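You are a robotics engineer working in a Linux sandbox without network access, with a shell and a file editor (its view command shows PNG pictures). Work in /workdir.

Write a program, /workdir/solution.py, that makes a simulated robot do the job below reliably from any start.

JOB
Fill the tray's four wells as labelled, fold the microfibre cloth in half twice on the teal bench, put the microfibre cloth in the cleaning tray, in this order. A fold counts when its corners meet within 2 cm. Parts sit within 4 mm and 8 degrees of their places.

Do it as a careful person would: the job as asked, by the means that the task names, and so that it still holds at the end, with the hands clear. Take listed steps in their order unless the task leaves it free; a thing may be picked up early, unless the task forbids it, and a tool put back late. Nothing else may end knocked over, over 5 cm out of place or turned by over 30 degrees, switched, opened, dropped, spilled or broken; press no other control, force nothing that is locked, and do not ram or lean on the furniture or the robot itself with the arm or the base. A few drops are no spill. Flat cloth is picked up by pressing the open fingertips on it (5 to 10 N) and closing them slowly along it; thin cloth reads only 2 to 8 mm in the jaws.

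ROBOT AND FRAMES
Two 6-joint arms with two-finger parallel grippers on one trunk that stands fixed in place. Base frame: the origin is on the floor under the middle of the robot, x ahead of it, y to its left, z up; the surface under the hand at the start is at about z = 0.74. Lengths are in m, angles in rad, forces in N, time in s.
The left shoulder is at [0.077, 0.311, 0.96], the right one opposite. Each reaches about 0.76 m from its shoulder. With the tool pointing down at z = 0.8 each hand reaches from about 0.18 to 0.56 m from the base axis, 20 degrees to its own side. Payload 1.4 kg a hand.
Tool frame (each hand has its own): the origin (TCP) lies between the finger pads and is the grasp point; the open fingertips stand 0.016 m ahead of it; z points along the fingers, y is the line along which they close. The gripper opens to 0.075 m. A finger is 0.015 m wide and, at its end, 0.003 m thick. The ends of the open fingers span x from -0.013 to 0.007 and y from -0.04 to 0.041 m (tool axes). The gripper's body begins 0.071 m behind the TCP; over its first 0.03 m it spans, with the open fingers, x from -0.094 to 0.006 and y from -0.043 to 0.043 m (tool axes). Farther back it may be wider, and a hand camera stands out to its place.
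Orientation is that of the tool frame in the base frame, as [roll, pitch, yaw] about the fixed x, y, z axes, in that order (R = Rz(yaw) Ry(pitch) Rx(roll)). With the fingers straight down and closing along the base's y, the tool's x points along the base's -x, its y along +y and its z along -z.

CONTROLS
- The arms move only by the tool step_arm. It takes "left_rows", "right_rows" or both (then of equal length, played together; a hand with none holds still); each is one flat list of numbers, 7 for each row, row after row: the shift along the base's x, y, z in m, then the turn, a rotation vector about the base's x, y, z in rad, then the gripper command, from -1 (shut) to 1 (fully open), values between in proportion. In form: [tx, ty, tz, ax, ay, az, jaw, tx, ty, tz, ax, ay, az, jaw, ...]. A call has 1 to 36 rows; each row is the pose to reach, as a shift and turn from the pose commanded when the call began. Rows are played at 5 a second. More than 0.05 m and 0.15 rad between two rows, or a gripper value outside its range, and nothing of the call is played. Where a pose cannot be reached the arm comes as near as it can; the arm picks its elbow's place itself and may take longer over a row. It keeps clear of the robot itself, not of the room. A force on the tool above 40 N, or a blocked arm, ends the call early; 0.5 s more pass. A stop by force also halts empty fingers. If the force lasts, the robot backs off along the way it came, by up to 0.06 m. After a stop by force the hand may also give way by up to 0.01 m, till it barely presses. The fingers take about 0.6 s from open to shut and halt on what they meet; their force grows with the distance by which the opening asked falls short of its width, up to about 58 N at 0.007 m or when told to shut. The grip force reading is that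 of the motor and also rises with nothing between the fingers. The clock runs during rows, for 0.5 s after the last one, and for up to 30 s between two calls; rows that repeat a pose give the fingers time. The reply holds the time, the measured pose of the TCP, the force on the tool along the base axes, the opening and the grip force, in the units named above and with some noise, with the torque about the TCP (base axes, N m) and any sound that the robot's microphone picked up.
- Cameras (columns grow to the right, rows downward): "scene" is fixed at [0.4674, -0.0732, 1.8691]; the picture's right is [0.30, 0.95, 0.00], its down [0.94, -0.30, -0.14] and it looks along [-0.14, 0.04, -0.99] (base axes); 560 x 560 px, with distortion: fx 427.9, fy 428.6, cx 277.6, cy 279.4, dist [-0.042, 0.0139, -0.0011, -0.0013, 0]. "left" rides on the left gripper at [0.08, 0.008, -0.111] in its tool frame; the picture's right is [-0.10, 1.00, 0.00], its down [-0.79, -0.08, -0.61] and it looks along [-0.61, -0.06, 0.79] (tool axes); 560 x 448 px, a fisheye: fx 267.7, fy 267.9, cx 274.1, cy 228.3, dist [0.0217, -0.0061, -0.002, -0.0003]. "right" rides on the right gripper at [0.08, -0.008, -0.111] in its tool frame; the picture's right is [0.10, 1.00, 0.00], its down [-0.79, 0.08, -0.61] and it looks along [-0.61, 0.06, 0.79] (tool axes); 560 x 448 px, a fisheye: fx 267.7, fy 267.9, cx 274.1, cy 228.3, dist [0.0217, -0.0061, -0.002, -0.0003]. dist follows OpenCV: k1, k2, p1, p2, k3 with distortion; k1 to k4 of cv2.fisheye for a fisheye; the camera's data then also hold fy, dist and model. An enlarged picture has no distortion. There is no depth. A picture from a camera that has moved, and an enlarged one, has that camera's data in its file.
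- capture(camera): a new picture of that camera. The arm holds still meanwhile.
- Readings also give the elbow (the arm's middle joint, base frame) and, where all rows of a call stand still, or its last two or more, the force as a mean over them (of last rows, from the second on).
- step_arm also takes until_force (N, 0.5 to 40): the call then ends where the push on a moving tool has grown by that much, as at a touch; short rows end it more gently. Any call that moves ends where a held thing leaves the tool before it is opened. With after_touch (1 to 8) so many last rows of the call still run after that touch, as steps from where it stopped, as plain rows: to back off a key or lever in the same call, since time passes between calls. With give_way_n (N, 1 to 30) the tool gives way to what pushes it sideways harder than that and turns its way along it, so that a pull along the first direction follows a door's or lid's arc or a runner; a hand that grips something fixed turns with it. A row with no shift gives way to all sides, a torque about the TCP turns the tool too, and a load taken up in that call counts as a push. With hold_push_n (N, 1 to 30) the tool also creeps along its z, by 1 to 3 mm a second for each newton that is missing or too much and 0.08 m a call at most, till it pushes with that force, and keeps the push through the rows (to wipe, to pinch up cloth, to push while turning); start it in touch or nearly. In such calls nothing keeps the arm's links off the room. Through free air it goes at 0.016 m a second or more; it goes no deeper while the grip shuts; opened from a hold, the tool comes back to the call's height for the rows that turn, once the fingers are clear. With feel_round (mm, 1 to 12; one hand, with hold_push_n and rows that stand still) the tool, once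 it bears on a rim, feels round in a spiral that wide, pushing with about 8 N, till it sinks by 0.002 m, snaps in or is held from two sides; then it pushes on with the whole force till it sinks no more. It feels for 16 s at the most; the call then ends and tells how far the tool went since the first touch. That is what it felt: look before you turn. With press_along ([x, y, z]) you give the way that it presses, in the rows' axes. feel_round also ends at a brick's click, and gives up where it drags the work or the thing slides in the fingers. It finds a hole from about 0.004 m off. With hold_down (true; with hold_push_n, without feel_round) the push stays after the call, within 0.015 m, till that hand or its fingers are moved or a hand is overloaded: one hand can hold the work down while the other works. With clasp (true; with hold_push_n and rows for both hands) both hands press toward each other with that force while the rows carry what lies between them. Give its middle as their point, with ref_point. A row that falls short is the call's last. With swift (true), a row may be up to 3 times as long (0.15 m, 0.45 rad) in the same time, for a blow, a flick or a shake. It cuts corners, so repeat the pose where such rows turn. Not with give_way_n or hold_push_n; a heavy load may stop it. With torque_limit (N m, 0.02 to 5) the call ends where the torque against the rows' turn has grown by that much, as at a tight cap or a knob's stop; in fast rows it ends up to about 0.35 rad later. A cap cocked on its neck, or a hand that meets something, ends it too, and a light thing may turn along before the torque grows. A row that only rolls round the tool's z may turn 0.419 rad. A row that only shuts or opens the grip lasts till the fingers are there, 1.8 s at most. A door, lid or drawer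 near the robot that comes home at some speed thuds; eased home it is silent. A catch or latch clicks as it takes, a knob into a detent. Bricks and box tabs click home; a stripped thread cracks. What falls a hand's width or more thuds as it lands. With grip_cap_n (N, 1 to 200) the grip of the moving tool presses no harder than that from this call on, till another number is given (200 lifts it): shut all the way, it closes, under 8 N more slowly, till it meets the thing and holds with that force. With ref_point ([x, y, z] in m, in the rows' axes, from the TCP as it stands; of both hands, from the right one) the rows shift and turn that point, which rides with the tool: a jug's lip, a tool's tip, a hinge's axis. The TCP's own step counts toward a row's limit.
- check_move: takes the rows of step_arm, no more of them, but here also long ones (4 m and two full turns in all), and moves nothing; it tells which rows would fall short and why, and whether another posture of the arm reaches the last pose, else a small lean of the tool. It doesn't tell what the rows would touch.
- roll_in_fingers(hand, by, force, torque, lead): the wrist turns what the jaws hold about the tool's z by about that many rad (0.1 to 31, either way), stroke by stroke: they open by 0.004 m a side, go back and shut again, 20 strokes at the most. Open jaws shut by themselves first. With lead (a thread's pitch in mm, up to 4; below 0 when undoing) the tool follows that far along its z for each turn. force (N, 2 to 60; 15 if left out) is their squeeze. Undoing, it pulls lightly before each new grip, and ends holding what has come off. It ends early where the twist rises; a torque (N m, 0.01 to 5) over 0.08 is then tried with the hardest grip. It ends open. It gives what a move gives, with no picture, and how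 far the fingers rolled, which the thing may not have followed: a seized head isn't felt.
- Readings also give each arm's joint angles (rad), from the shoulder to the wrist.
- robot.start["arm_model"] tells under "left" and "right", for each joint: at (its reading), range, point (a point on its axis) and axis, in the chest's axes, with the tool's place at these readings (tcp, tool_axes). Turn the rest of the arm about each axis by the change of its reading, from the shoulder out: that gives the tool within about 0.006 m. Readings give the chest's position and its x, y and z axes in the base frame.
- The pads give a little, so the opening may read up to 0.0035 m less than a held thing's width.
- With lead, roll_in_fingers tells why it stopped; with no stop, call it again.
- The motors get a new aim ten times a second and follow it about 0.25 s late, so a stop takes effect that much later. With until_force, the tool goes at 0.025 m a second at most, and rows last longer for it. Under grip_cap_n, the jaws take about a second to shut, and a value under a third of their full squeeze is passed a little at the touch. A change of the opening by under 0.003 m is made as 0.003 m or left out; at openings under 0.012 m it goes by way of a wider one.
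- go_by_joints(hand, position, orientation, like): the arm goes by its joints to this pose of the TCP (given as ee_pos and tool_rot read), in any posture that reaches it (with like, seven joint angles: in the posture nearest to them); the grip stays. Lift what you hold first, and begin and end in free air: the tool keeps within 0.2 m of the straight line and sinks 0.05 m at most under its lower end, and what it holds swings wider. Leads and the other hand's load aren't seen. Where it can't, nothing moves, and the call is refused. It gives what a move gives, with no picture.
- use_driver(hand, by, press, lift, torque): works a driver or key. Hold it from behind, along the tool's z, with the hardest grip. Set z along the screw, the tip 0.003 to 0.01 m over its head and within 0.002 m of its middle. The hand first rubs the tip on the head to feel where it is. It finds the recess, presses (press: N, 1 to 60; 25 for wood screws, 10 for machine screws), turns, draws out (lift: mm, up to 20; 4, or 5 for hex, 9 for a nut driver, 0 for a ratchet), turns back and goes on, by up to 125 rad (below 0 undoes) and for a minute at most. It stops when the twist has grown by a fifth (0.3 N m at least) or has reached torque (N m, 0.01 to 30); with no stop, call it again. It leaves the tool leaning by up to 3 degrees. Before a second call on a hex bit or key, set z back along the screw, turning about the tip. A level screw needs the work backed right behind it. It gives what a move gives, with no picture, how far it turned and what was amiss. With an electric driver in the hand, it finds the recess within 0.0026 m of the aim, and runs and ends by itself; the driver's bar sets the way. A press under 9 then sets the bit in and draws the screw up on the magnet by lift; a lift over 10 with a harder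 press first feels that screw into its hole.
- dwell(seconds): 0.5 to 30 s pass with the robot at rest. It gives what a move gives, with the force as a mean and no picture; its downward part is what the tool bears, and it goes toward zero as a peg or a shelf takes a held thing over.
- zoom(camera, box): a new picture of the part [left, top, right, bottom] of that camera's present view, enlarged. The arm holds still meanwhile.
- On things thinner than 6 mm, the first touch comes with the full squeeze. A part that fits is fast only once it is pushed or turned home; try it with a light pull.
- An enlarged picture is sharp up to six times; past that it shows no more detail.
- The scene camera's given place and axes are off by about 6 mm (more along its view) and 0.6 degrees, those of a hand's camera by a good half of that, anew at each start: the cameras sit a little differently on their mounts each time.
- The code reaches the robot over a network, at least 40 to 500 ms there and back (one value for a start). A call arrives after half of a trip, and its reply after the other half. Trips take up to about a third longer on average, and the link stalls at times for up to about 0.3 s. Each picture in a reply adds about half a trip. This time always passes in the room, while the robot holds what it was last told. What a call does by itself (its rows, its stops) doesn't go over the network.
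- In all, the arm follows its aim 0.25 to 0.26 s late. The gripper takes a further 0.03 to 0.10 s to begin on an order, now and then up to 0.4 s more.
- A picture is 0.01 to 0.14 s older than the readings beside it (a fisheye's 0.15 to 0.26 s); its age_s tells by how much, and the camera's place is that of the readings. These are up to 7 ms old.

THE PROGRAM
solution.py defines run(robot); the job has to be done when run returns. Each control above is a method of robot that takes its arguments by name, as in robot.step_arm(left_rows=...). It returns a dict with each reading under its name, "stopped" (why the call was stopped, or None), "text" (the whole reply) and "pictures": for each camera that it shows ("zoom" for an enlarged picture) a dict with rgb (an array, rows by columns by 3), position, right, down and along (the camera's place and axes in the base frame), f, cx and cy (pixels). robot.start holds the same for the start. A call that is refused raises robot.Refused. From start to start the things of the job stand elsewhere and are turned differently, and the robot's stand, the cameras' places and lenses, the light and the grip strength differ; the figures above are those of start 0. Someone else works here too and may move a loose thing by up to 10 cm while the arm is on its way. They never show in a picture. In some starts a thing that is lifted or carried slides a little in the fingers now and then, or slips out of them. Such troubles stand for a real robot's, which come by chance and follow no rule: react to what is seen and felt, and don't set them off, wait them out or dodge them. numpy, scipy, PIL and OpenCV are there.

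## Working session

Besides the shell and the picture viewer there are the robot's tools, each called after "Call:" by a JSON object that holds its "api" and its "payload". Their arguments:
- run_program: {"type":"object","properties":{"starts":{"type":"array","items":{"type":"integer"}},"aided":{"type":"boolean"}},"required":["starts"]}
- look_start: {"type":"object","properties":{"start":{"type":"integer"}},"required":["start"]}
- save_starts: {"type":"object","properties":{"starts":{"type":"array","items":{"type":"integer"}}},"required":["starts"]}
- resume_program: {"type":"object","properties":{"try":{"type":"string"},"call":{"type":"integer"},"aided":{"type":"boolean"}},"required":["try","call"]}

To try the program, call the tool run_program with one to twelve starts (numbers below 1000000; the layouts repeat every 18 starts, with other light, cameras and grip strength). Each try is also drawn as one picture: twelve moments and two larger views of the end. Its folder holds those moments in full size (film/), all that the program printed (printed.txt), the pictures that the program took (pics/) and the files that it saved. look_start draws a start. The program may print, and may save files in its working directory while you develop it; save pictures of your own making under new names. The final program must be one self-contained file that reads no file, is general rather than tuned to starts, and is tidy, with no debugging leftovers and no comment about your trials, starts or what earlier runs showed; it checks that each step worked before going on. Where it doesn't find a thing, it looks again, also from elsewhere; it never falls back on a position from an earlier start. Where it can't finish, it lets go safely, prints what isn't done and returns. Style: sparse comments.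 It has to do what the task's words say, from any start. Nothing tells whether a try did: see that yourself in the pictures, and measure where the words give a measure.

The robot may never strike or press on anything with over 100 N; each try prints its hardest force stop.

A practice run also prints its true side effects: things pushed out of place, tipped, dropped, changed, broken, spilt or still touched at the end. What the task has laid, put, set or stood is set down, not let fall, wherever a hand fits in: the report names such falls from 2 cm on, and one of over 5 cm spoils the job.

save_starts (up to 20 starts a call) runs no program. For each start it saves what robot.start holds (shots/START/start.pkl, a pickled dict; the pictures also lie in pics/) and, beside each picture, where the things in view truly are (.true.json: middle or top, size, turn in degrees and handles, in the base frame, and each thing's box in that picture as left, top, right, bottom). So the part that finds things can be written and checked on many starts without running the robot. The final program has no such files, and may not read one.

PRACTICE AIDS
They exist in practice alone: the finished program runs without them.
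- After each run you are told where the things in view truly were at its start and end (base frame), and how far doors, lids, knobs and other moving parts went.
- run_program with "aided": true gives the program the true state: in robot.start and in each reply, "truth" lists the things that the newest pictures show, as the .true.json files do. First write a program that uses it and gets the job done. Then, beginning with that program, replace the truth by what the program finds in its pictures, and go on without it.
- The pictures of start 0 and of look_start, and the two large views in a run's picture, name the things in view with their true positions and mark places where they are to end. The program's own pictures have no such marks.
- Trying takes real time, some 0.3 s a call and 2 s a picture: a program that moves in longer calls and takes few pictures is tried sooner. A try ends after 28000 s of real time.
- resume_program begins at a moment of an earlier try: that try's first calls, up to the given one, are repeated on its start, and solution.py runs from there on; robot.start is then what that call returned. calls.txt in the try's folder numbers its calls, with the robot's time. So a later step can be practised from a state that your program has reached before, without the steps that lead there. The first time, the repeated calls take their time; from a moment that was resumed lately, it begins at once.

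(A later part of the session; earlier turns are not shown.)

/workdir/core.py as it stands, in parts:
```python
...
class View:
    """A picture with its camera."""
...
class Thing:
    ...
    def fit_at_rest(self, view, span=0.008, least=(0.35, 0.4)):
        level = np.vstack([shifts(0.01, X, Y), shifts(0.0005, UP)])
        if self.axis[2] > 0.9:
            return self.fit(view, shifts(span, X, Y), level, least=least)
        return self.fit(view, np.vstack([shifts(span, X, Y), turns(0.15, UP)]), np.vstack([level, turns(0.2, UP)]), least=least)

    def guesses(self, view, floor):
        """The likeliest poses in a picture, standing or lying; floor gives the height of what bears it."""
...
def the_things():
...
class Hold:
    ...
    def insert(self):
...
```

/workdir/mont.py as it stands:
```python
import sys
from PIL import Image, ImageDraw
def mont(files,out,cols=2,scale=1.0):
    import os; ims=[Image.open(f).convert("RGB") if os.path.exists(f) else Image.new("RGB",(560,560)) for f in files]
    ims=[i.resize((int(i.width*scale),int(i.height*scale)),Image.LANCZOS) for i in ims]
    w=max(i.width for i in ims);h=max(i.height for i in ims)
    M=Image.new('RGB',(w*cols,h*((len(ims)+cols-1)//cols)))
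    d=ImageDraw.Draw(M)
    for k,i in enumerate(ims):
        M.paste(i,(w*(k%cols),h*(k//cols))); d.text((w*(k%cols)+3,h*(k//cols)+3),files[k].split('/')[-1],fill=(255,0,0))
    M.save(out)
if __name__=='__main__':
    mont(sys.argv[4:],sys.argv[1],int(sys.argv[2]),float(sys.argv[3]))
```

```bash
cd /workdir && cat src/40_fit.py && cat src/55_wells.py && sed -n 1,80p src/20_cam.py
```

```text
# ---------------------------------------------------------------- fitting outlines

def snap(view, edges, pivot, spans, priors):
    """Shift and turn (about pivot) that lay model edges on the picture's edges, and the share that lie on one.

    Edges are points, tangents and signs (which side is brighter, or 0). Spans are the motions searched widely,
    priors those that are then refined, each as rows of shift and turn.
    """
    points, tangents, signs = edges
    pixels = view.project(points)
    keep = view.inside(pixels, 3)
    if keep.sum() < 30:
        return np.zeros(6), 0.0
    points, tangents, signs, pixels = points[keep], tangents[keep], signs[keep], pixels[keep]
    along = unit(view.project(points + 1e-4 * tangents) - pixels)
    normal = along[:, ::-1] * [1, -1]
    G = np.stack([((view.project(points + 1e-4 * e) - pixels) * normal).sum(1) / 1e-4 for e in np.eye(3)], 1)
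    J = np.hstack([G, np.cross(points - pivot, G)])
    reach = int(min(np.abs(J @ spans.T).sum(1).max(), 150)) + 8
    offsets = np.arange(-reach, reach + 1)
    image = cv2.GaussianBlur(np.log(view.rgb.astype(np.float32) + 12), (0, 0), 0.9)
    lines = pixels[:, None] + offsets[:, None] * normal[:, None]
    slope = np.gradient(sum(sample(image, lines + k * along[:, None]) for k in (-1.5, 0, 1.5)) / 3, axis=1)
    size = np.where(signs[:, None] == 0, norm(slope), np.maximum(signs[:, None] * slope.sum(2), 0) / np.sqrt(3))
    strength = size / (size + 0.05)
    strength -= ndimage.uniform_filter1d(strength, 15)
    rows = np.arange(len(points))

    ticks = np.array([np.linspace(-1, 1, {1: 81, 2: 41, 3: 15}.get(len(spans), 9))] * len(spans))
    grid = np.stack(np.meshgrid(*ticks), -1).reshape(-1, len(spans)) @ spans
    step = np.abs(J @ spans.T).mean(0).max() * (ticks[0, 1] - ticks[0, 0])
    x = np.zeros(6)
    for scale in (1, 0.25, 0.06):
        wide = ndimage.maximum_filter1d(strength, 2 * int(step * scale / 2) + 1)
        trials = x + scale * grid
        index = np.clip(np.rint(trials @ J.T).astype(int) + reach, 0, 2 * reach)
        x = trials[ndimage.uniform_filter1d(wide, 3)[rows, index].sum(1).argmax()]

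    A = J @ priors.T
    for window in (4, 3, 2, 2):
        guess = J @ x
        near = np.abs(offsets - guess[:, None]) <= window
        k = np.clip(np.where(near, size, -1).argmax(1), 1, 2 * reach - 1)
        a, b, c = size[rows, k - 1], size[rows, k], size[rows, k + 1]
        miss = offsets[k] + np.clip(0.5 * (c - a) / (2 * b - a - c + 1e-9), -0.5, 0.5) - guess
        seen = (b >= a) & (b >= c) & (strength[rows, k] > 0.08)
        w = 0.2 * seen / (1 + miss ** 2)
        known = np.linalg.lstsq(priors.T, x, rcond=None)[0]
        x = x + np.linalg.solve(A.T @ (A * w[:, None]) + np.eye(len(priors)), A.T @ (w * miss) - known) @ priors
    return x, float(np.mean(seen & (np.abs(miss) < 1.5)))


def shifts(size, *ways):
    return np.array([np.r_[size * np.asarray(way), 0, 0, 0] for way in ways])


def turns(size, *ways):
    return np.roll(shifts(size, *ways), 3, 1)


def circle(count):
    angles = (np.arange(count) + 0.5) * 2 * np.pi / count
    return np.c_[np.cos(angles), np.sin(angles), np.zeros(count)]


def colours(rgb):
    """Masks by colour, after balancing the picture on the bench's teal."""
    bench = teal(rgb)
    r, g, b = image = channels(rgb)
    if bench.mean() > 0.02:
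        r, g, b = image * (np.array([70, 125, 140]) / np.percentile(image[:, bench], 60, axis=1))[:, None, None]
    top, low = np.maximum(np.maximum(r, g), b), np.minimum(np.minimum(r, g), b)
    return dict(orange=(r > 1.4 * g) & (g > 1.45 * b), red=(r > 1.25 * g) & (g <= 1.45 * b) & (r > 1.25 * b),
                blue=(b > 1.4 * g) & (b > 1.5 * r), white=(low > 0.62 * top) & (top > 62) & (r > 0.72 * g),
                black=(top < 66) & (low > 0.45 * top), green=(r < 0.5 * g) & (b < 1.3 * g))


class Shape:
    """A turned body: rows of height, radius (mm), whether a line shows there, and the colour from there up."""

    def __init__(self, *rows):
        self.z, self.r = np.array([row[:2] for row in rows]).T / 1000
        self.rows, self.marked = rows, [row[2] for row in rows]
        self.height, self.widest = self.z[-1], self.r.max()
        profile = np.array([[0, 0], *zip(self.z, self.r), [self.height, 0]])
        paints = [rows[0][3], *(row[3] for row in rows)]
        patches = []
        for a, b, paint in zip(profile, profile[1:], paints):
            count = int(norm(b - a) / 0.007) + 1
            dz, dr = unit(b - a)
            for z, r in a + (b - a) * (np.arange(count)[:, None] + 0.5) / count:
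                patches += [(r * way + z * UP, dz * way - dr * UP, r * norm(b - a) / count, paint)
                            for way in circle(12) if paint]
        self.points, self.normals, self.areas, self.paints = map(np.array, zip(*patches))

    def above(self, z):
        """The part of the body over a height."""
        below = [row for row in self.rows if row[0] <= 1000 * z]
        return Shape((1000 * z, 1000 * self.radius(z), 0, below[-1][3]), *self.rows[len(below):])

    def radius(self, z):
        return np.interp(z, self.z, self.r)

    def distance(self, points, foot, axis):
        z = (points - foot) @ axis
        aside = norm(points - foot - z[..., None] * axis) - self.radius(z)
        return np.maximum(aside, np.maximum(z - self.height, -z))

    def hides(self, points, foot, axis, camera):
        march = points[:, None] + unit(camera - points)[:, None] * np.arange(0.002, 0.16, 0.002)[:, None]
        return (self.distance(march, foot, axis) < -0.0002).any(1)

    def edges(self, foot, axis, camera):
        x = unit(np.cross(np.cross(axis, camera - foot + 1e-6), axis))
        R = np.array([x, np.cross(axis, x), axis]).T
        eye = (camera - foot) @ R
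        points, tangents = [], []
        for z, r, marked in zip(self.z, self.r, self.marked):
            if marked:
                ring = circle(int(2 * np.pi * r / 0.0015))
                points += list(r * ring + z * UP)
                tangents += list(np.cross(UP, ring))
        for z in np.arange(self.z[0] + 0.001, self.height, 0.0015):
            r = self.radius(z)
            flare = (self.radius(z + 1e-4) - r) / 1e-4
            cos = (r + flare * (eye[2] - z)) / max(eye[0], 1e-6)
            for sin in np.sqrt(1 - cos ** 2) * np.array([1, -1]) if abs(cos) < 0.95 else ():
                points.append([r * cos, r * sin, z])
                tangents.append([flare * cos, flare * sin, 1])
        points, tangents = foot + np.array(points) @ R.T, np.array(tangents) @ R.T
        keep = ~self.hides(points, foot, axis, camera)
        return points[keep], tangents[keep], np.zeros(keep.sum())

    def likeness(self, view, masks, feet, axis, strict=False, blending=('green',)):
        """How well the picture's colours match the body at each of these feet, and end at its outline."""
        x = unit(np.cross(axis, [0.6, 0.7, 0.3]))
        R = np.array([x, np.cross(axis, x), axis]).T
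        points, normals = feet[:, None] + self.points @ R.T, self.normals @ R.T
        facing = (unit(view.p - points) * normals).sum(-1)
        names, paint = np.unique(self.paints, return_inverse=True)
        layers = np.array([masks[name] for name in names])

        def share(places, weights):
            pixels = np.rint(view.project(places)).astype(int)
            inside = view.inside(pixels)
            x, y = np.moveaxis(pixels * inside[..., None], -1, 0)
            counted = 0.25 * weights.sum(1) + 0.75 * (weights * inside).sum(1)
            return (layers[paint, y, x] * weights * inside).sum(1) / (counted + 1e-12)

        shown = np.maximum(facing, 0) * self.areas
        rim = np.maximum(0.3 - np.abs(facing), 1e-6) * self.areas * ~np.isin(self.paints, blending)
        score = share(points, shown) - 0.5 * share(points + 0.005 * normals, rim)
        for part in (shown * (paint == i) for i in range(len(names) if strict else 0)):
            score -= 0.5 * (part.sum(1) > 0.1 * shown.sum(1)) * (share(points, part) < 0.15)
        return score
# ---------------------------------------------------------------- filling the wells

DIP = 0.0016


def align(a, b):
    """The smallest rotation that takes direction a to b."""
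    axis = np.cross(a, b)
    return rot(unit(axis) * np.arctan2(norm(axis), a @ b))


def backed(pose, height=0.895, least=0.03):
    """A pose drawn back along the fingers, and up, to a height."""
    p, R, jaw = pose
    way = unit(UP - 1.5 * R[:, 2])
    return p + way * max(height - p[2], least) / way[2], R, jaw


def reaches(arm, poses, spare=0.005):
    q = None
    for p, R, _ in poses:
        q = arm.joints(p + spare * unit(p - arm.shoulder), R, q)
        if q is None:
            return False
    return True


def withdraw(rig, arm):
    """Back a hand away along its fingers."""
    pose = arm.state()
    try:
        rig.play({arm: line(pose, backed(pose), 0.015)}, rest=0)
    except OutOfReach:
        rig.rise(arm)


def awkwardness(arm, pose):
    yaw, tilt = yaw_tilt(pose[1])
    return 0.3 * abs(wrap(yaw - bearing(pose[0] - arm.shoulder))) + abs(tilt - 0.2)


class Hold:
    """A thing in a hand, as it is or as it will be."""

    def __init__(self, room, arm, thing, pose):
        self.room, self.rig, self.arm, self.thing = room, room.rig, arm, thing
        self.take_seat(*pose[:2])

    def take_seat(self, p, R):
        self.foot, self.axis = (self.thing.foot - p) @ R, self.thing.axis @ R

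    def pose_for(self, foot, R):
        return foot - R @ self.foot, R, 0.0

    def upright(self, R):
        return align(R @ self.axis, UP) @ R

    def depth(self):
        """How deep the foot can go into a well with the fingertips clear of the rim."""
        return min(Tray.DEPTH, norm(self.foot) - TIP - 0.005)

    def near(self, foot, R):
        """The pose for the foot's place, leaning out as far as the reach needs."""
        out = unit(at(foot - self.arm.shoulder, 0))
        poses = [self.pose_for(foot, rot(lean * np.cross(out, UP)) @ R) for lean in np.arange(0, 0.16, 0.03)]
        return next((pose for pose in poses if reaches(self.arm, [pose])), poses[0])

    def clearance(self, poses):
        """How far the hand and the thing stay from all else on a way."""
        skin = self.foot + self.thing.shape.points[::2] @ align(UP, self.axis).T
        points = np.vstack([p + skin @ R.T for p, R, _ in poses])
        return min(self.room.hand_clearance([(p, R, self.thing.girth) for p, R, _ in poses], self.thing),
                   self.room.clearance(points, self.thing) if points[:, 2].min() > BENCH - 0.003 else -1.0)

    def endings(self, R, foot, standing, into, spare):
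        """Poses that put the thing down at a place, standing or lying across the robot; the best first."""
        if standing:
            ends = [self.pose_for(foot, rot(yaw * UP) @ self.upright(R)) for yaw in np.arange(24) * np.pi / 12]
        else:
            turns_ = [rot((yaw - bearing(R @ self.axis)) * UP) @ R for yaw in np.pi + np.arange(-3, 4) * np.pi / 12]
            ends = [self.pose_for(foot + self.thing.girth / 2 * UP - self.thing.hold * T @ self.axis, T) for T in turns_]
        rated = []
        for p, T, _ in ends:
            opened = p, T, self.thing.girth + 0.008
            if reaches(self.arm, [opened, backed(opened)], 0.005 + 3 * spare):
                room = self.room.hand_clearance([opened] + line(opened, backed(opened), 0.02), self.thing)
                if room > 0.001:
                    blind = into * abs(wrap(yaw_tilt(T)[0] - bearing(self.room.tray.R[:, 0])))
                    rated.append((awkwardness(self.arm, opened) + 0.4 * blind + 60 * max(0.015 - room, 0), (p, T, 0.0)))
        return sorted(rated, key=lambda entry: entry[0])

    def way(self, start, foot, standing=True, into=False, spare=0.0):
        """The lowest clear way from a pose to just over a place, with its cost, or None."""
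        tight = min(0.001 + spare / 2, self.clearance([start]) - 0.001)
        for cost, end in self.endings(start[1], foot - into * self.depth() * UP, standing, into, spare)[:3]:
            over = end[0] + (0.025 + into * self.depth()) * UP
            lead_in = [-0.07 * self.room.tray.R[:, 0], -0.07 * self.room.tray.R[:, 0], np.zeros(3)] if into else [np.zeros(3)] * 3
            for height, lead in zip((0.048 if into else 0.042, 0.075, 0.125), lead_in):
                lifted = at(start[0], max(start[0][2], BENCH + height - (start[1] @ self.foot)[2]))
                high = at(over + lead, max(over[2], BENCH + height - (end[1] @ self.foot)[2]))
                if not reaches(self.arm, [(lifted, start[1], 0)]):
                    lifted = lifted - 0.025 * unit(at(lifted - self.arm.shoulder, 0))
                out = at(lifted - self.arm.shoulder, 0)
                keys = [(start[0], start[1], 0.0), (lifted, start[1], 0.0),
                        (lifted + unit(out) * np.clip(0.22 - norm(out), 0, 0.03), start[1], 0.0),
                        (high, *end[1:]), (over + lead, *end[1:]), (over, *end[1:])]
                path = route([key for key, before in zip(keys, [None] + keys)
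                              if before is None or norm(key[0] - before[0]) > 0.001 or key[1] is not before[1]], step=0.02)
                if (self.clearance(path) > tight and self.clearance(path[2:-3] or path) > 0.009 + spare
                        and reaches(self.arm, path[::2] + path[-1:], 0.002 + spare)):
                    return cost + 2 * height, path
        return None

    def holds(self):
        return 0.65 * self.thing.girth < self.arm.opening < self.thing.girth + 0.009

    def check(self, stop=None):
        if not self.holds():
            raise Trouble(f'the {self.thing.name} is not in the hand')
        if stop:
            raise Trouble(f'the hand was stopped: {stop}')

    def follow(self):
        p, R = self.arm.pose()
        self.thing.foot, self.thing.axis = p + R @ self.foot, R @ self.axis

    def inspect(self, also=np.zeros((0, 3)), slid=0.006, sunk=False):
        """See how the thing sits in the fingers; returns the picture."""
        self.check()
        self.follow()
        view = self.rig.look(self.arm, np.vstack([self.thing.bounds(0.012), also]))
        p, R = self.arm.pose()
        across = np.cross(R[:, 1], self.thing.axis)
        priors = np.vstack([shifts(0.005, across, self.thing.axis), shifts(0.0007, R[:, 1]), turns(0.1, R[:, 1]),
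                            turns(0.015, across)])
        flat = 1 - (self.arm.opening + 0.0022) / self.thing.girth
        squash = np.eye(3) - flat * (flat > 0.08) * (np.outer(R[:, 1], R[:, 1]) - 0.5 * np.outer(across, across))

        def fits(span, least):
            spans = np.vstack([shifts(span / 2, across), shifts(span, self.thing.axis), turns(15 * span, R[:, 1])])
            return self.thing.fit(view, spans, priors, p, sunk, squash, least)

        if not (fits(slid, (0.58, 0.15)) or fits(0.018, (0.58, 0.15))):
            self.thing.foot, self.thing.axis = self.slipped(view, sunk)
< truncated lines 300-351 >
... standing)
                if way:
                    self.carry(way[1])
                    return self.set_down(spot, standing, look=False)
            self.set_down(at(self.thing.foot, BENCH + Tray.FLOOR), self.thing.axis[2] > 0.7, look=False)
        except Trouble:
            self.release()

    def sight_well(self, span):
        """The well's mouth, seen in one picture with the thing in the fingers."""
        tray = copy.copy(self.room.tray)
        view = self.inspect(tray.place(Tray.WELLS[[0, -1]] + [[0, -0.02, 0], [0, 0.03, 0]]), span)
        if not any(tray.fit(view, self.room.placed(), wide, 0.004) for wide in (span, 0.015)):
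            raise Trouble('the tray is no longer where it was')
        self.room.set_tray(Tray(tray.p, bearing(tray.R[:, 0])))
        return tray.place(Tray.WELLS[self.thing.well])

    def leaning(self):
        """The hand's orientation with the thing leaning back, so that one side of its foot dips; and its heading."""
        R = self.upright(self.arm.pose()[1])
        ahead = heading(yaw_tilt(R)[0])
        return rot(2 * DIP / self.thing.girth * np.cross(ahead, UP)) @ R, ahead

    def hover(self, mouth, within):
        R, ahead = self.leaning()
        goal = self.near(mouth + 0.005 * ahead + (DIP + 0.003) * UP, R)
        if norm(goal[0] - self.arm.pose()[0]) > 0.004:
            self.check(self.rig.move(self.arm, *goal, step=0.006))
        self.rig.settle({self.arm: goal}, within, 3)

    def press(self, foot, R, force):
        """Bring the foot toward a place, where it is to bear on what it meets with a force."""
        arm = self.arm
        aims = arm.aims(line(arm.state(), self.near(foot, R), 0.003, 0.03, 5))
        lead = arm.strain(force, self.foot)
        rows = [(aim + lead * min(1, (k + 1) / 3), jaw) for k, (aim, jaw) in enumerate(aims + aims[-1:] * 2)]
        self.check(self.rig.send({arm: rows}, free=False))
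        self.follow()

    def slip_in(self, mouth):
        """Dip the foot's edge into the well, draw it to the wall and stand the thing up; tells whether it sank."""
        R, ahead = self.leaning()
        self.press(mouth + 0.0045 * ahead, R, -0.8 * UP)
        say('     ',np.round((self.thing.foot-mouth)*1e3,1),'tilt',np.round(np.degrees(self.thing.axis[:2]),1),np.round(self.arm.edge(),1)) #dev
        if (self.thing.foot - mouth) @ ahead < -0.0015:
            return False
        for pull in (0.5, 1.2, 2.0):
            self.press(mouth - 0.001 * ahead - 0.002 * UP, R, -pull * ahead - (1 + pull) * UP)
            say('     ',np.round((self.thing.foot-mouth)*1e3,1),'tilt',np.round(np.degrees(self.thing.axis[:2]),1),np.round(self.arm.edge(),1)) #dev
            if (self.thing.foot - mouth) @ ahead < -0.009:
                return False
            if self.thing.foot[2] < mouth[2] - 0.0015:
                break
        self.press(at(mouth, min(self.thing.foot[2], mouth[2]) - 0.006), self.upright(R), -0.5 * ahead - 3 * UP)
        return self.thing.foot[2] < mouth[2] - 0.004 and norm((self.thing.foot - mouth)[:2]) < 0.011

    def sink(self, mouth):
        """Push the thing to the well's floor; tells whether it is seen to stand there."""
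        goal = mouth - self.depth() * UP
        for push in (2, 5):
            self.press(goal, self.upright(self.arm.pose()[1]), -push * UP)
            if self.thing.foot[2] < goal[2] + 0.003:
                break
        say('bottom',np.round((self.thing.foot-mouth)*1e3,1),'tilt',np.round(np.degrees(self.thing.axis[:2]),1),self.arm.force) #dev
        felt = self.thing.foot[2]
        self.inspect(sunk=True)
        say('  seen',np.round((self.thing.foot-mouth)*1e3,1),'tilt',np.round(np.degrees(self.thing.axis[:2]),1),np.round(self.thing.quality,2),truth(self.rig,self.thing)) #dev
        return (felt + self.thing.foot[2]) / 2 < max(goal[2] + 0.004, mouth[2] - 0.0145) and self.thing.axis[2] > 0.985

    def insert(self):
        rig, arm, thing = self.rig, self.arm, self.thing
        rig.look(arm)
        mouth = self.sight_well(0.008)
        for _ in range(6):
            self.hover(mouth, 0.002)
            mouth = self.sight_well(0.004)
            self.hover(mouth, 0.001)
            self.follow(); say('settled',np.round((self.thing.foot-mouth)*1e3,1),'tilt',np.round(np.degrees(self.thing.axis[:2]),1),'q',np.round(self.thing.quality,2),'seat',np.round(self.foot*1e3,1)) #dev
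            if self.slip_in(mouth) and self.sink(mouth):
                break
            self.check(rig.move(arm, *self.near(at(thing.foot, mouth[2] + 0.014), arm.pose()[1]), step=0.006))
            mouth = self.sight_well(0.006)
        else:
            raise Trouble(f'the {thing.name} does not go into its well')
        self.release()
        thing.foot, thing.axis = mouth - Tray.DEPTH * UP, UP
        spans = np.vstack([shifts(0.004, X, Y), shifts(0.024, UP)])
        view = rig.look(arm, thing.bounds(0.02))
        if thing.fit(view, spans, np.vstack([shifts(0.002, X, Y), shifts(0.01, UP)]), sunk=True):
            thing.stowed = thing.quality[0] > 0.5 and norm(thing.foot - mouth + Tray.DEPTH * UP) < 0.008
        say('stowed',thing.stowed,np.round((thing.foot - mouth + Tray.DEPTH * UP)*1e3,1),np.round(thing.quality,2),truth(rig,thing)) #dev


def grasps(room, arm, thing):
    """Poses that take a thing, each with its cost; the best first."""
    jaw, spot = 2 * thing.shape.widest + 0.018, thing.foot + thing.hold * thing.axis
    if thing.axis[2] > 0.9:
        yaws, tilts = bearing(spot - arm.shoulder) + np.arange(-7, 8) * np.pi / 12, np.arange(-0.25, 1.0, 0.15)
    else:
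        yaws, tilts = bearing(thing.axis) + np.array([0, np.pi]), (-0.6, -0.3, 0.0, 0.3, 0.6, 0.82)
    rated = []
    for R in (tool(yaw, tilt) for yaw in yaws for tilt in tilts):
        p = spot + 0.003 * R[:, 0]
        if thing.axis[2] < 0.9:
            p = spot - toe(R) - (thing.girth / 2 - 0.002) * UP * min(1, 0.012 / (thing.girth / 2 - 0.002))
        pose, top = (p, R, jaw), (thing.foot + thing.shape.height * thing.axis - p) @ R
        palm = 1.0 if top[0] > 0.012 else top[2] + 0.0605
        if palm > 0 and norm((p - arm.shoulder)[:2]) < 0.5 + 0.27 * abs(yaw_tilt(R)[1]):
            path = [pose] + line(pose, backed(pose), 0.02)
            gap = min(room.hand_clearance(path, thing), room.hand_clearance(path) + 0.012)
            if gap > 0.004:
                rated.append((awkwardness(arm, pose) + 60 * (max(0.018 - gap, 0) + max(0.004 - palm, 0)), pose))
    for cost, pose in sorted(rated, key=lambda entry: entry[0]):
        if reaches(arm, [pose, backed(pose)]):
            yield cost, pose


def plan_move(room, arm, thing, foot, standing=True, into=False, limit=np.inf):
    """A grasp from which the arm can bring the thing to a place, or None."""
    plans = []
    for tried, (cost, pose) in enumerate(grasps(room, arm, thing)):
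        if cost > limit or tried > (6 if plans else 24):
            break
        way = Hold(room, arm, thing, pose).way(pose, foot, standing, into, 0.005)
        if way and cost + way[0] < limit:
            plans.append((cost + way[0], pose, way[1]))
    for _, pose, path in sorted(plans, key=lambda plan: plan[0])[:4]:
        near = [(p - 0.012 * unit(p * [1, 1, 0]), R, jaw) for p, R, jaw in (backed(pose), pose)]
        if reaches(arm, near, 0) and room.rig.allows(arm, near + path[1::len(path) // 20 + 1]):
            return pose
    return None


def pick_up(room, arm, thing, pose):
    """Take a thing, with close looks on the way whether it is still where it was."""
    rig = room.rig

    def aim_again(span):
        middle, axis = thing.middle(), thing.axis
        view = rig.look(arm, thing.bounds(span + 0.005))
        if not thing.fit_at_rest(view, span):
            dump('rest',view,thing,span); say(thing.quality,truth(rig,thing)) #dev
            raise Trouble(f'the {thing.name} is no longer where it was')
        turn = align(axis, thing.axis)
        return thing.middle() + turn @ (pose[0] - middle), turn @ pose[1], pose[2]

    def go(goal, step):
        if rig.move(arm, *goal, step=step):
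            raise Trouble(f'the hand was stopped on its way to the {thing.name}')

    rig.rise(arm, height=0.89)
    rig.swing({arm: backed(pose)})
    rig.look(arm)
    pose = aim_again(0.009)
    go(backed(pose, thing.bounds()[:, 2].max() - thing.shape.widest + 0.025), 0.02)
    pose = aim_again(0.005)
    rig.settle({arm: backed(pose, arm.pose()[0][2] - 0.001, 0)}, 0.002, 2)
    go(pose, 0.012)
    rig.settle({arm: pose}, 0.001, 3)
    stop = rig.grip({arm: 0.0}, 3, 5, free=False, grip_cap_n=thing.squeeze)
    return Hold(room, arm, thing, arm.pose()), stop


def bring(room, arm, thing, pose, foot, standing=True, into=False):
    hold, origin = None, at(thing.middle(), BENCH)
    try:
        hold, stop = pick_up(room, arm, thing, pose)
        origin = at(thing.middle(), thing.foot[2] if thing.axis[2] > 0.9 else BENCH)
        say('picked',thing.name,arm.name,'open %.1f'%(arm.opening*1e3),'grip',arm.grip,'seat',np.round(hold.foot*1e3,1),np.round(np.degrees(hold.axis),1)) #dev
        hold.check(stop)
        way = hold.way(arm.state(), foot, standing, into)
        if way is None:
            raise Trouble(f'there is no free way for the {thing.name}')
        hold.carry(way[1])
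        if into:
            checkpoint(hold,room.rig,'w%d'%thing.well) #dev
            hold.insert()
        else:
            hold.set_down(foot, standing)
        say('seat',np.round(hold.foot*1e3,1),np.round(np.degrees(hold.axis),1)) #dev
    except Trouble:
        if hold and hold.holds():
            hold.put_back(origin)
        else:
            room.rig.grip({arm: pose[2]}, free=False)
            withdraw(room.rig, arm)
        raise


def advance(room, thing):
    """Bring a thing into its well, or else to where the right hand can take it there."""
    right = room.rig.right
    well = room.tray.place(Tray.WELLS[thing.well])
    pose = plan_move(room, right, thing, well, into=True, limit=1.7 + 0.5 * thing.moves)
    if pose:
        return bring(room, right, thing, pose, well, into=True)
    spots = room.free_spots(thing)
    for standing in (True, False)[:1 + (thing.axis[2] < 0.9)]:
        for spot in spots:
            for arm in sorted(room.rig.arms, key=lambda arm: norm(thing.foot - arm.shoulder)):
                pose = plan_move(room, arm, thing, spot, standing)
                if pose:
                    thing.moves += 1
                    return bring(room, arm, thing, pose, spot, standing)
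    raise OutOfReach(f'no hand can take the {thing.name}')


def fill_wells(room):
    rig = room.rig
    for _ in range(30):
        waiting = [thing for thing in room.things if not thing.stowed and thing.setbacks < 6]
        if not waiting:
            break
        rig.park(*rig.arms)
        room.find(waiting)
        thing = min(waiting, key=lambda thing: thing.setbacks // 2)
        say('==',thing.name,None if thing.foot is None else np.round(thing.middle()*1e3).astype(int),np.round(thing.axis,2),truth(rig,thing),'t',rig.robot.t); checkpoint(room,rig,'s%d'%_) #dev
        try:
            if thing.foot is None:
                raise Trouble(f'the {thing.name} is not to be seen')
            if not thing.stowed:
                advance(room, thing)
        except Trouble as trouble:
            print(f'Trying again: {trouble}.')
            say('TROUBLE',trouble) #dev
            thing.setbacks += 1
            room.find_tray()
    missing = [thing.name for thing in room.things if not thing.stowed]
    if missing:
        raise Trouble('not in its well: ' + ', '.join(missing))
# ---------------------------------------------------------------- cameras

class View:
    """A picture with its camera."""

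    def __init__(self, picture):
        self.rgb = picture['rgb']
        self.p = np.array(picture['position'], float)
        self.R = nearest_rotation(np.array([picture[k] for k in ('right', 'down', 'along')]).T)
        self.f = np.array([picture['f'], picture.get('fy', picture['f'])])
        self.c = np.array([picture['cx'], picture['cy']])
        self.model = picture.get('model')
        self.k = np.array(picture.get('dist', []), float)
        self.hand = None

    def _distort(self, x):
        if self.model != 'radial':
            return x
        k, a, b = self.k, x[..., :1], x[..., 1:]
        r = np.minimum(a * a + b * b, 2.0)
        tangent = [2 * k[2] * a * b + k[3] * (r + 2 * a * a), 2 * k[3] * a * b + k[2] * (r + 2 * b * b)]
        return x * (1 + k[0] * r + k[1] * r ** 2 + k[4] * r ** 3) + np.concatenate(tangent, -1)

    def _fisheye(self, t):
        return 1 + sum(k * t ** (2 * i + 2) for i, k in enumerate(self.k))

    def project(self, points):
        X = (np.asarray(points, float) - self.p) @ self.R
        if self.model == 'fisheye':
            t = np.minimum(np.arctan2(norm(X[..., :2]), X[..., 2]), 1.6)[..., None]
            x = unit(X[..., :2]) * t * self._fisheye(t)
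        else:
            x = self._distort(X[..., :2] / np.maximum(X[..., 2:], 1e-3))
        return x * self.f + self.c

    def rays(self, pixels):
        """Directions in the camera's axes."""
        d = (np.asarray(pixels, float) - self.c) / self.f
        if self.model == 'fisheye':
            t = r = norm(d)[..., None]
            for _ in range(6):
                t = r / self._fisheye(t)
            return np.concatenate([unit(d) * np.sin(t), np.cos(t)], -1)
        x = d
        for _ in range(6):
            x = x + d - self._distort(x)
        return unit(np.concatenate([x, np.ones_like(x[..., :1])], -1))

    def ground(self, pixels, z=BENCH):
        d = self.rays(pixels) @ self.R.T
        return self.p + d * (z - self.p[2]) / np.minimum(d[..., 2:], -1e-3)

    def inside(self, pixels, margin=0):
        size = np.array(self.rgb.shape[1::-1])
        ok = ((pixels >= margin) & (pixels <= size - 1 - margin)).all(-1)
        return ok & (norm(pixels - self.c) < 285 - margin) if self.model == 'fisheye' else ok

    def box(self, points, margin=4):
        """A square zoom box round some points."""
        px = self.project(points).reshape(-1, 2)
        size = np.array(self.rgb.shape[1::-1]) - 1
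        half = np.clip(np.ptp(px, axis=0).max() / 2 + margin, 35, size.min() / 2)
        mid = np.clip((px.min(0) + px.max(0)) / 2, half, size - half)
        return [int(v) for v in np.r_[mid - half, mid + half]]


def sample(image, pixels):
    flat = np.asarray(pixels, np.float32).reshape(-1, 2)
    padded = np.zeros((-(-len(flat) // 1000) * 1000, 2), np.float32)
    padded[:len(flat)] = flat
    out = cv2.remap(image, padded.reshape(-1, 1000, 2), None, cv2.INTER_LINEAR, borderMode=cv2.BORDER_REPLICATE)
    return out.reshape(len(padded), -1)[:len(flat)].reshape(np.shape(pixels)[:-1] + image.shape[2:])


def channels(rgb, blur=3):
    return np.moveaxis(cv2.medianBlur(rgb, blur).astype(np.float32) + 2, -1, 0)


def teal(rgb):
    r, g, b = channels(rgb, 5)
```

```bash
cd /workdir && python mont.py tmp/m.png 4 0.7 runs/175_start455/pics/36[3-9]_zoom.png runs/175_start458/pics/34[2-6]_zoom.png; ls runs/175_start458/pics | grep -v json | sed -n 20,90p | tr '\n' ' '
```

```text
025_zoom.png 027_left.png 028_zoom.png 029_right.png 030_zoom.png 033_left.png 034_right.png 036_left.png 037_right.png 042_scene.png 043_zoom.png 044_zoom.png 049_right.png 050_zoom.png 052_zoom.png 064_right.png 065_zoom.png 068_zoom.png 076_zoom.png 083_zoom.png 087_zoom.png 088_zoom.png 089_zoom.png 090_zoom.png 094_left.png 095_zoom.png 097_zoom.png 103_zoom.png 114_zoom.png 115_zoom.png 116_zoom.png 117_zoom.png 118_zoom.png 119_zoom.png 120_zoom.png 121_zoom.png 122_zoom.png 123_scene.png 124_zoom.png 125_zoom.png 126_zoom.png 127_zoom.png 128_zoom.png 129_zoom.png 130_zoom.png 131_zoom.png 132_zoom.png 133_scene.png 134_zoom.png 135_zoom.png 136_zoom.png 137_zoom.png 138_zoom.png 139_zoom.png 140_zoom.png 141_zoom.png 142_zoom.png 143_zoom.png 147_left.png 148_zoom.png 150_zoom.png 156_zoom.png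 171_scene.png 172_zoom.png 173_zoom.png 174_zoom.png 175_zoom.png 176_zoom.png 177_zoom.png 178_zoom.png 179_zoom.png 
```

View /workdir/tmp/m.png

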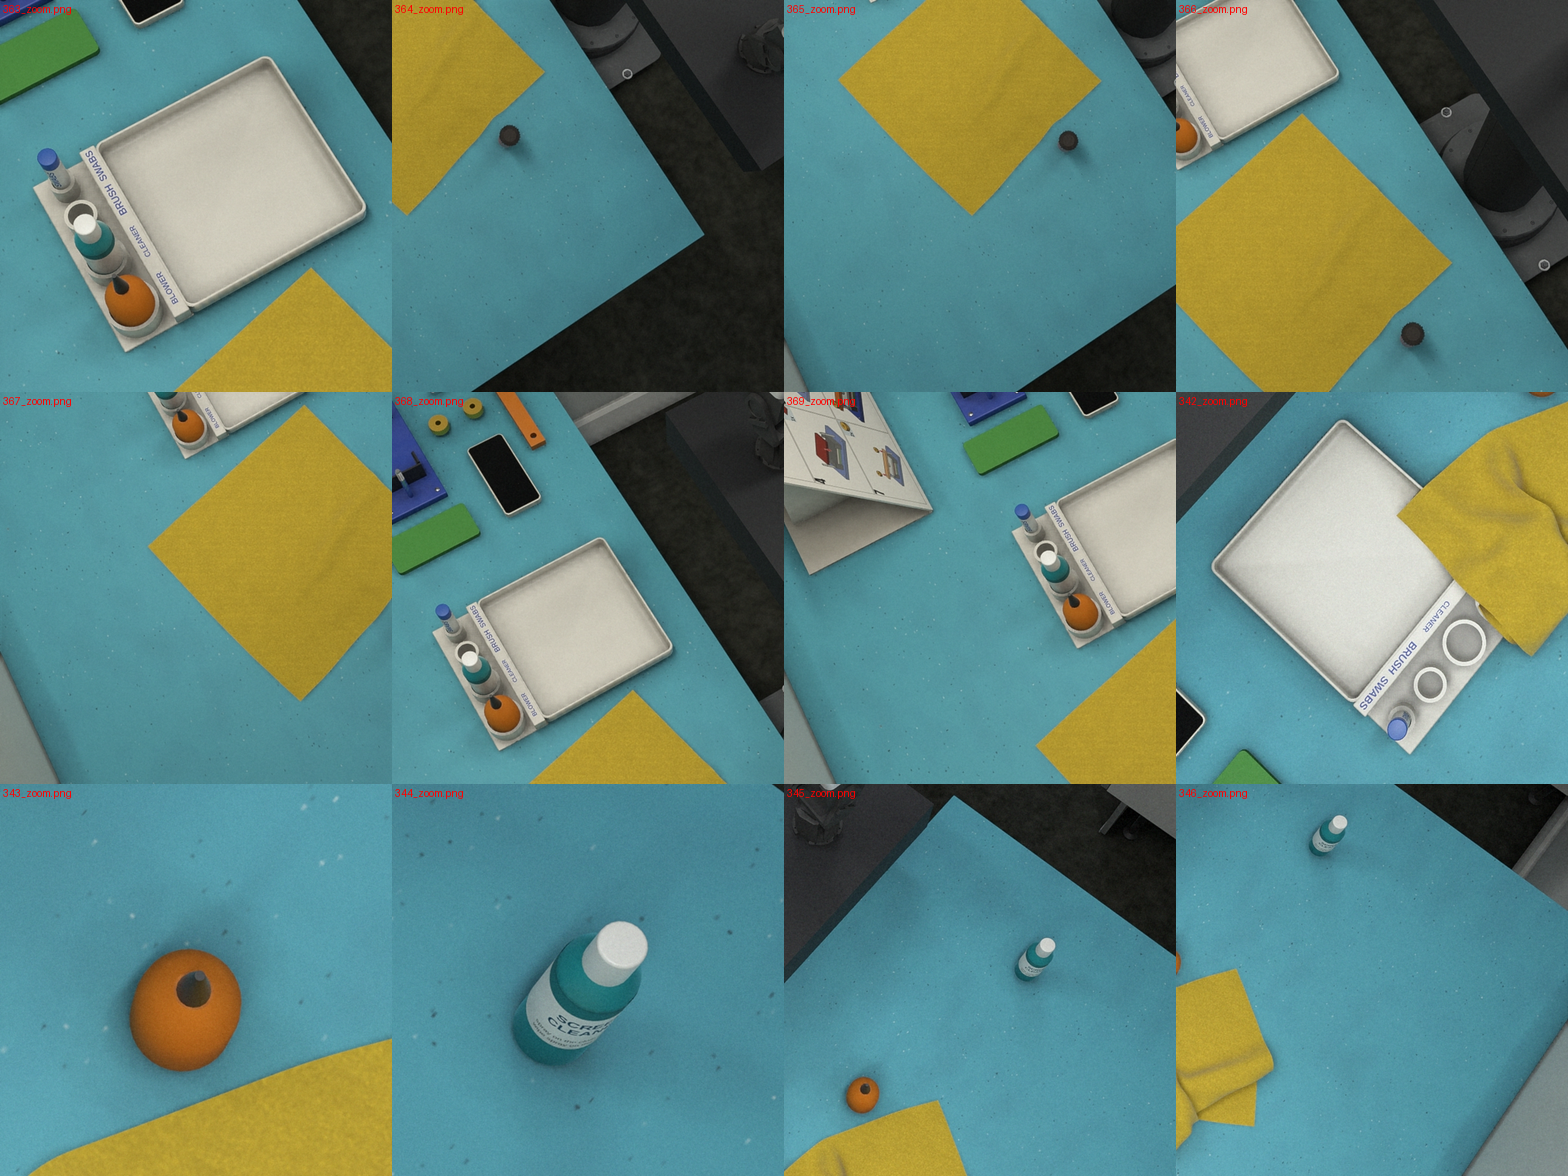

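```bash
cd /workdir && cat > tmp/tb.py <<'E'
import sys,json,numpy as np,copy
sys.path.insert(0,'.')
from PIL import Image
import importlib
S=importlib.import_module(sys.argv[1])
def load(f):
    d=json.load(open(f+'.json')); 
    d=d.get('camera',d) if not 'position' in d else d
    d['rgb']=np.array(Image.open(f+'.png').convert('RGB')); return S.View(d)
def floor(p,slack=0): return np.full(p.shape[:-1],S.BENCH)
for f in ['runs/175_start455/pics/%d_zoom'%i for i in (364,365,366)]+['runs/175_start458/pics/%d_zoom'%i for i in (114,115,116,117,118,119,120)]:
    v=load(f); t=S.the_things()[1]
    out=[]
    for g in t.guesses(v,floor):
        th=copy.copy(t); th.foot,th.axis=g; th.fit_at_rest(v,least=(0,-1))
        out.append((np.round(th.quality,2).tolist(),np.round(th.foot,3).tolist(),round(th.axis[2],1)))
    print(f[-22:],out)
E
cat runs/175_start455/pics/364_zoom.json | head -c 600; echo; python tmp/tb.py solution
```

```text
{"position": [0.538, 0.254, 1.8502], "right": [-0.8539, 0.5204, 0.0], "down": [0.5003, 0.821, -0.275], "along": [-0.1431, -0.2348, -0.9615], "f": 1008.6, "cx": 90.7, "cy": -9.5, "age_s": 0.081}
start455/pics/364_zoom [([0.0, 0.89], [0.43, 0.223, 0.74], np.float64(1.0))]
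start455/pics/365_zoom [([0.0, 0.89], [0.43, 0.225, 0.74], np.float64(1.0))]
start455/pics/366_zoom [([0.0, 0.85], [0.43, 0.223, 0.74], np.float64(1.0))]
start458/pics/114_zoom [([0.0, 0.96], [0.39, -0.029, 0.74], np.float64(1.0))]
start458/pics/115_zoom [([0.36, 0.36], [0.341, 0.476, 0.74], np.float64(1.0))]
start458/pics/116_zoom []
start458/pics/117_zoom [([0.0, 0.97], [0.389, -0.029, 0.74], np.float64(1.0))]
start458/pics/118_zoom [([0.48, 0.55], [0.681, 0.506, 0.74], np.float64(1.0))]
start458/pics/119_zoom [([0.0, 0.95], [0.389, -0.031, 0.74], np.float64(1.0))]
start458/pics/120_zoom [([0.0, 0.97], [0.388, -0.029, 0.74], np.float64(1.0))]
```

```bash
cd /workdir && sed -n 125,185p src/55_wells.py; python mont.py tmp/m.png 4 0.5 runs/175_start458/pics/11[4-9]_zoom.png runs/175_start458/pics/12[0-2]_zoom.png runs/175_start458/pics/103_zoom.png
```

```text
        self.thing.foot, self.thing.axis = p + R @ self.foot, R @ self.axis

    def inspect(self, also=np.zeros((0, 3)), slid=0.006, sunk=False):
        """See how the thing sits in the fingers; returns the picture."""
        self.check()
        self.follow()
        view = self.rig.look(self.arm, np.vstack([self.thing.bounds(0.012), also]))
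        p, R = self.arm.pose()
        across = np.cross(R[:, 1], self.thing.axis)
        priors = np.vstack([shifts(0.005, across, self.thing.axis), shifts(0.0007, R[:, 1]), turns(0.1, R[:, 1]),
                            turns(0.015, across)])
        flat = 1 - (self.arm.opening + 0.0022) / self.thing.girth
        squash = np.eye(3) - flat * (flat > 0.08) * (np.outer(R[:, 1], R[:, 1]) - 0.5 * np.outer(across, across))

        def fits(span, least):
            spans = np.vstack([shifts(span / 2, across), shifts(span, self.thing.axis), turns(15 * span, R[:, 1])])
            return self.thing.fit(view, spans, priors, p, sunk, squash, least)

        if not (fits(slid, (0.58, 0.15)) or fits(0.018, (0.58, 0.15))):
            self.thing.foot, self.thing.axis = self.slipped(view, sunk)
            say('slipped',np.round((self.thing.foot-p)@R*1e3)) #dev
            if not (fits(0.008, (0.42, 0.15)) or fits(0.008, (0.3, 0.66))):
                dump('inspect',view,self.thing,(p,R),self.arm.opening,sunk) #dev
                raise Trouble(f'the {self.thing.name} does not sit in the fingers')
        self.take_seat(p, R)
        return view

    def slipped(self, view, sunk):
        """The pose that the colours speak for, of all to which the thing can have slid or swung in the fingers."""
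        thing, masks, (p, R), found = self.thing, colours(view.rgb), self.arm.pose(), []
        masks['red'] = masks['orange'] = masks['red'] | masks['orange']
        shape, slides = thing.shape.above(Tray.DEPTH + 0.003) if sunk else thing.shape, np.linspace(-0.04, 0.02, 21)
        for swing in np.linspace(-0.45, 0.45, 7):
            axis = rot(swing * R[:, 1]) @ thing.axis
            feet = p + rot(swing * R[:, 1]) @ (thing.foot - p) + slides[:, None] * axis
            scores = shape.likeness(view, masks, feet, axis, blending=('green', 'black')) - 0.2 * abs(swing) - np.abs(slides)
            found.append((scores.max(), feet[scores.argmax()], axis))
        return max(found, key=lambda guess: guess[0])[1:]

    def carry(self, path):
        self.check(self.rig.play({self.arm: path}))
        self.follow()

    def release(self):
        arm = self.arm
        self.follow()
        self.rig.relax(arm)
        self.rig.grip({arm: arm.opening}, 1, 0, free=False)
        self.rig.grip({arm: self.thing.girth + 0.008}, 3, 2, free=False)
        withdraw(self.rig, arm)

    def set_down(self, foot, standing, look=True):
        arm = self.arm
        if look:
            self.inspect()
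        R = self.upright(arm.pose()[1]) if standing else arm.pose()[1]
        if not standing:
            foot = at(self.thing.foot, foot[2] + self.thing.girth / 2)
        goal = self.near(foot + 0.004 * UP, R)
        self.check(self.rig.move(arm, *goal, step=0.008))
        self.rig.settle({arm: goal}, 0.002, 2)
```

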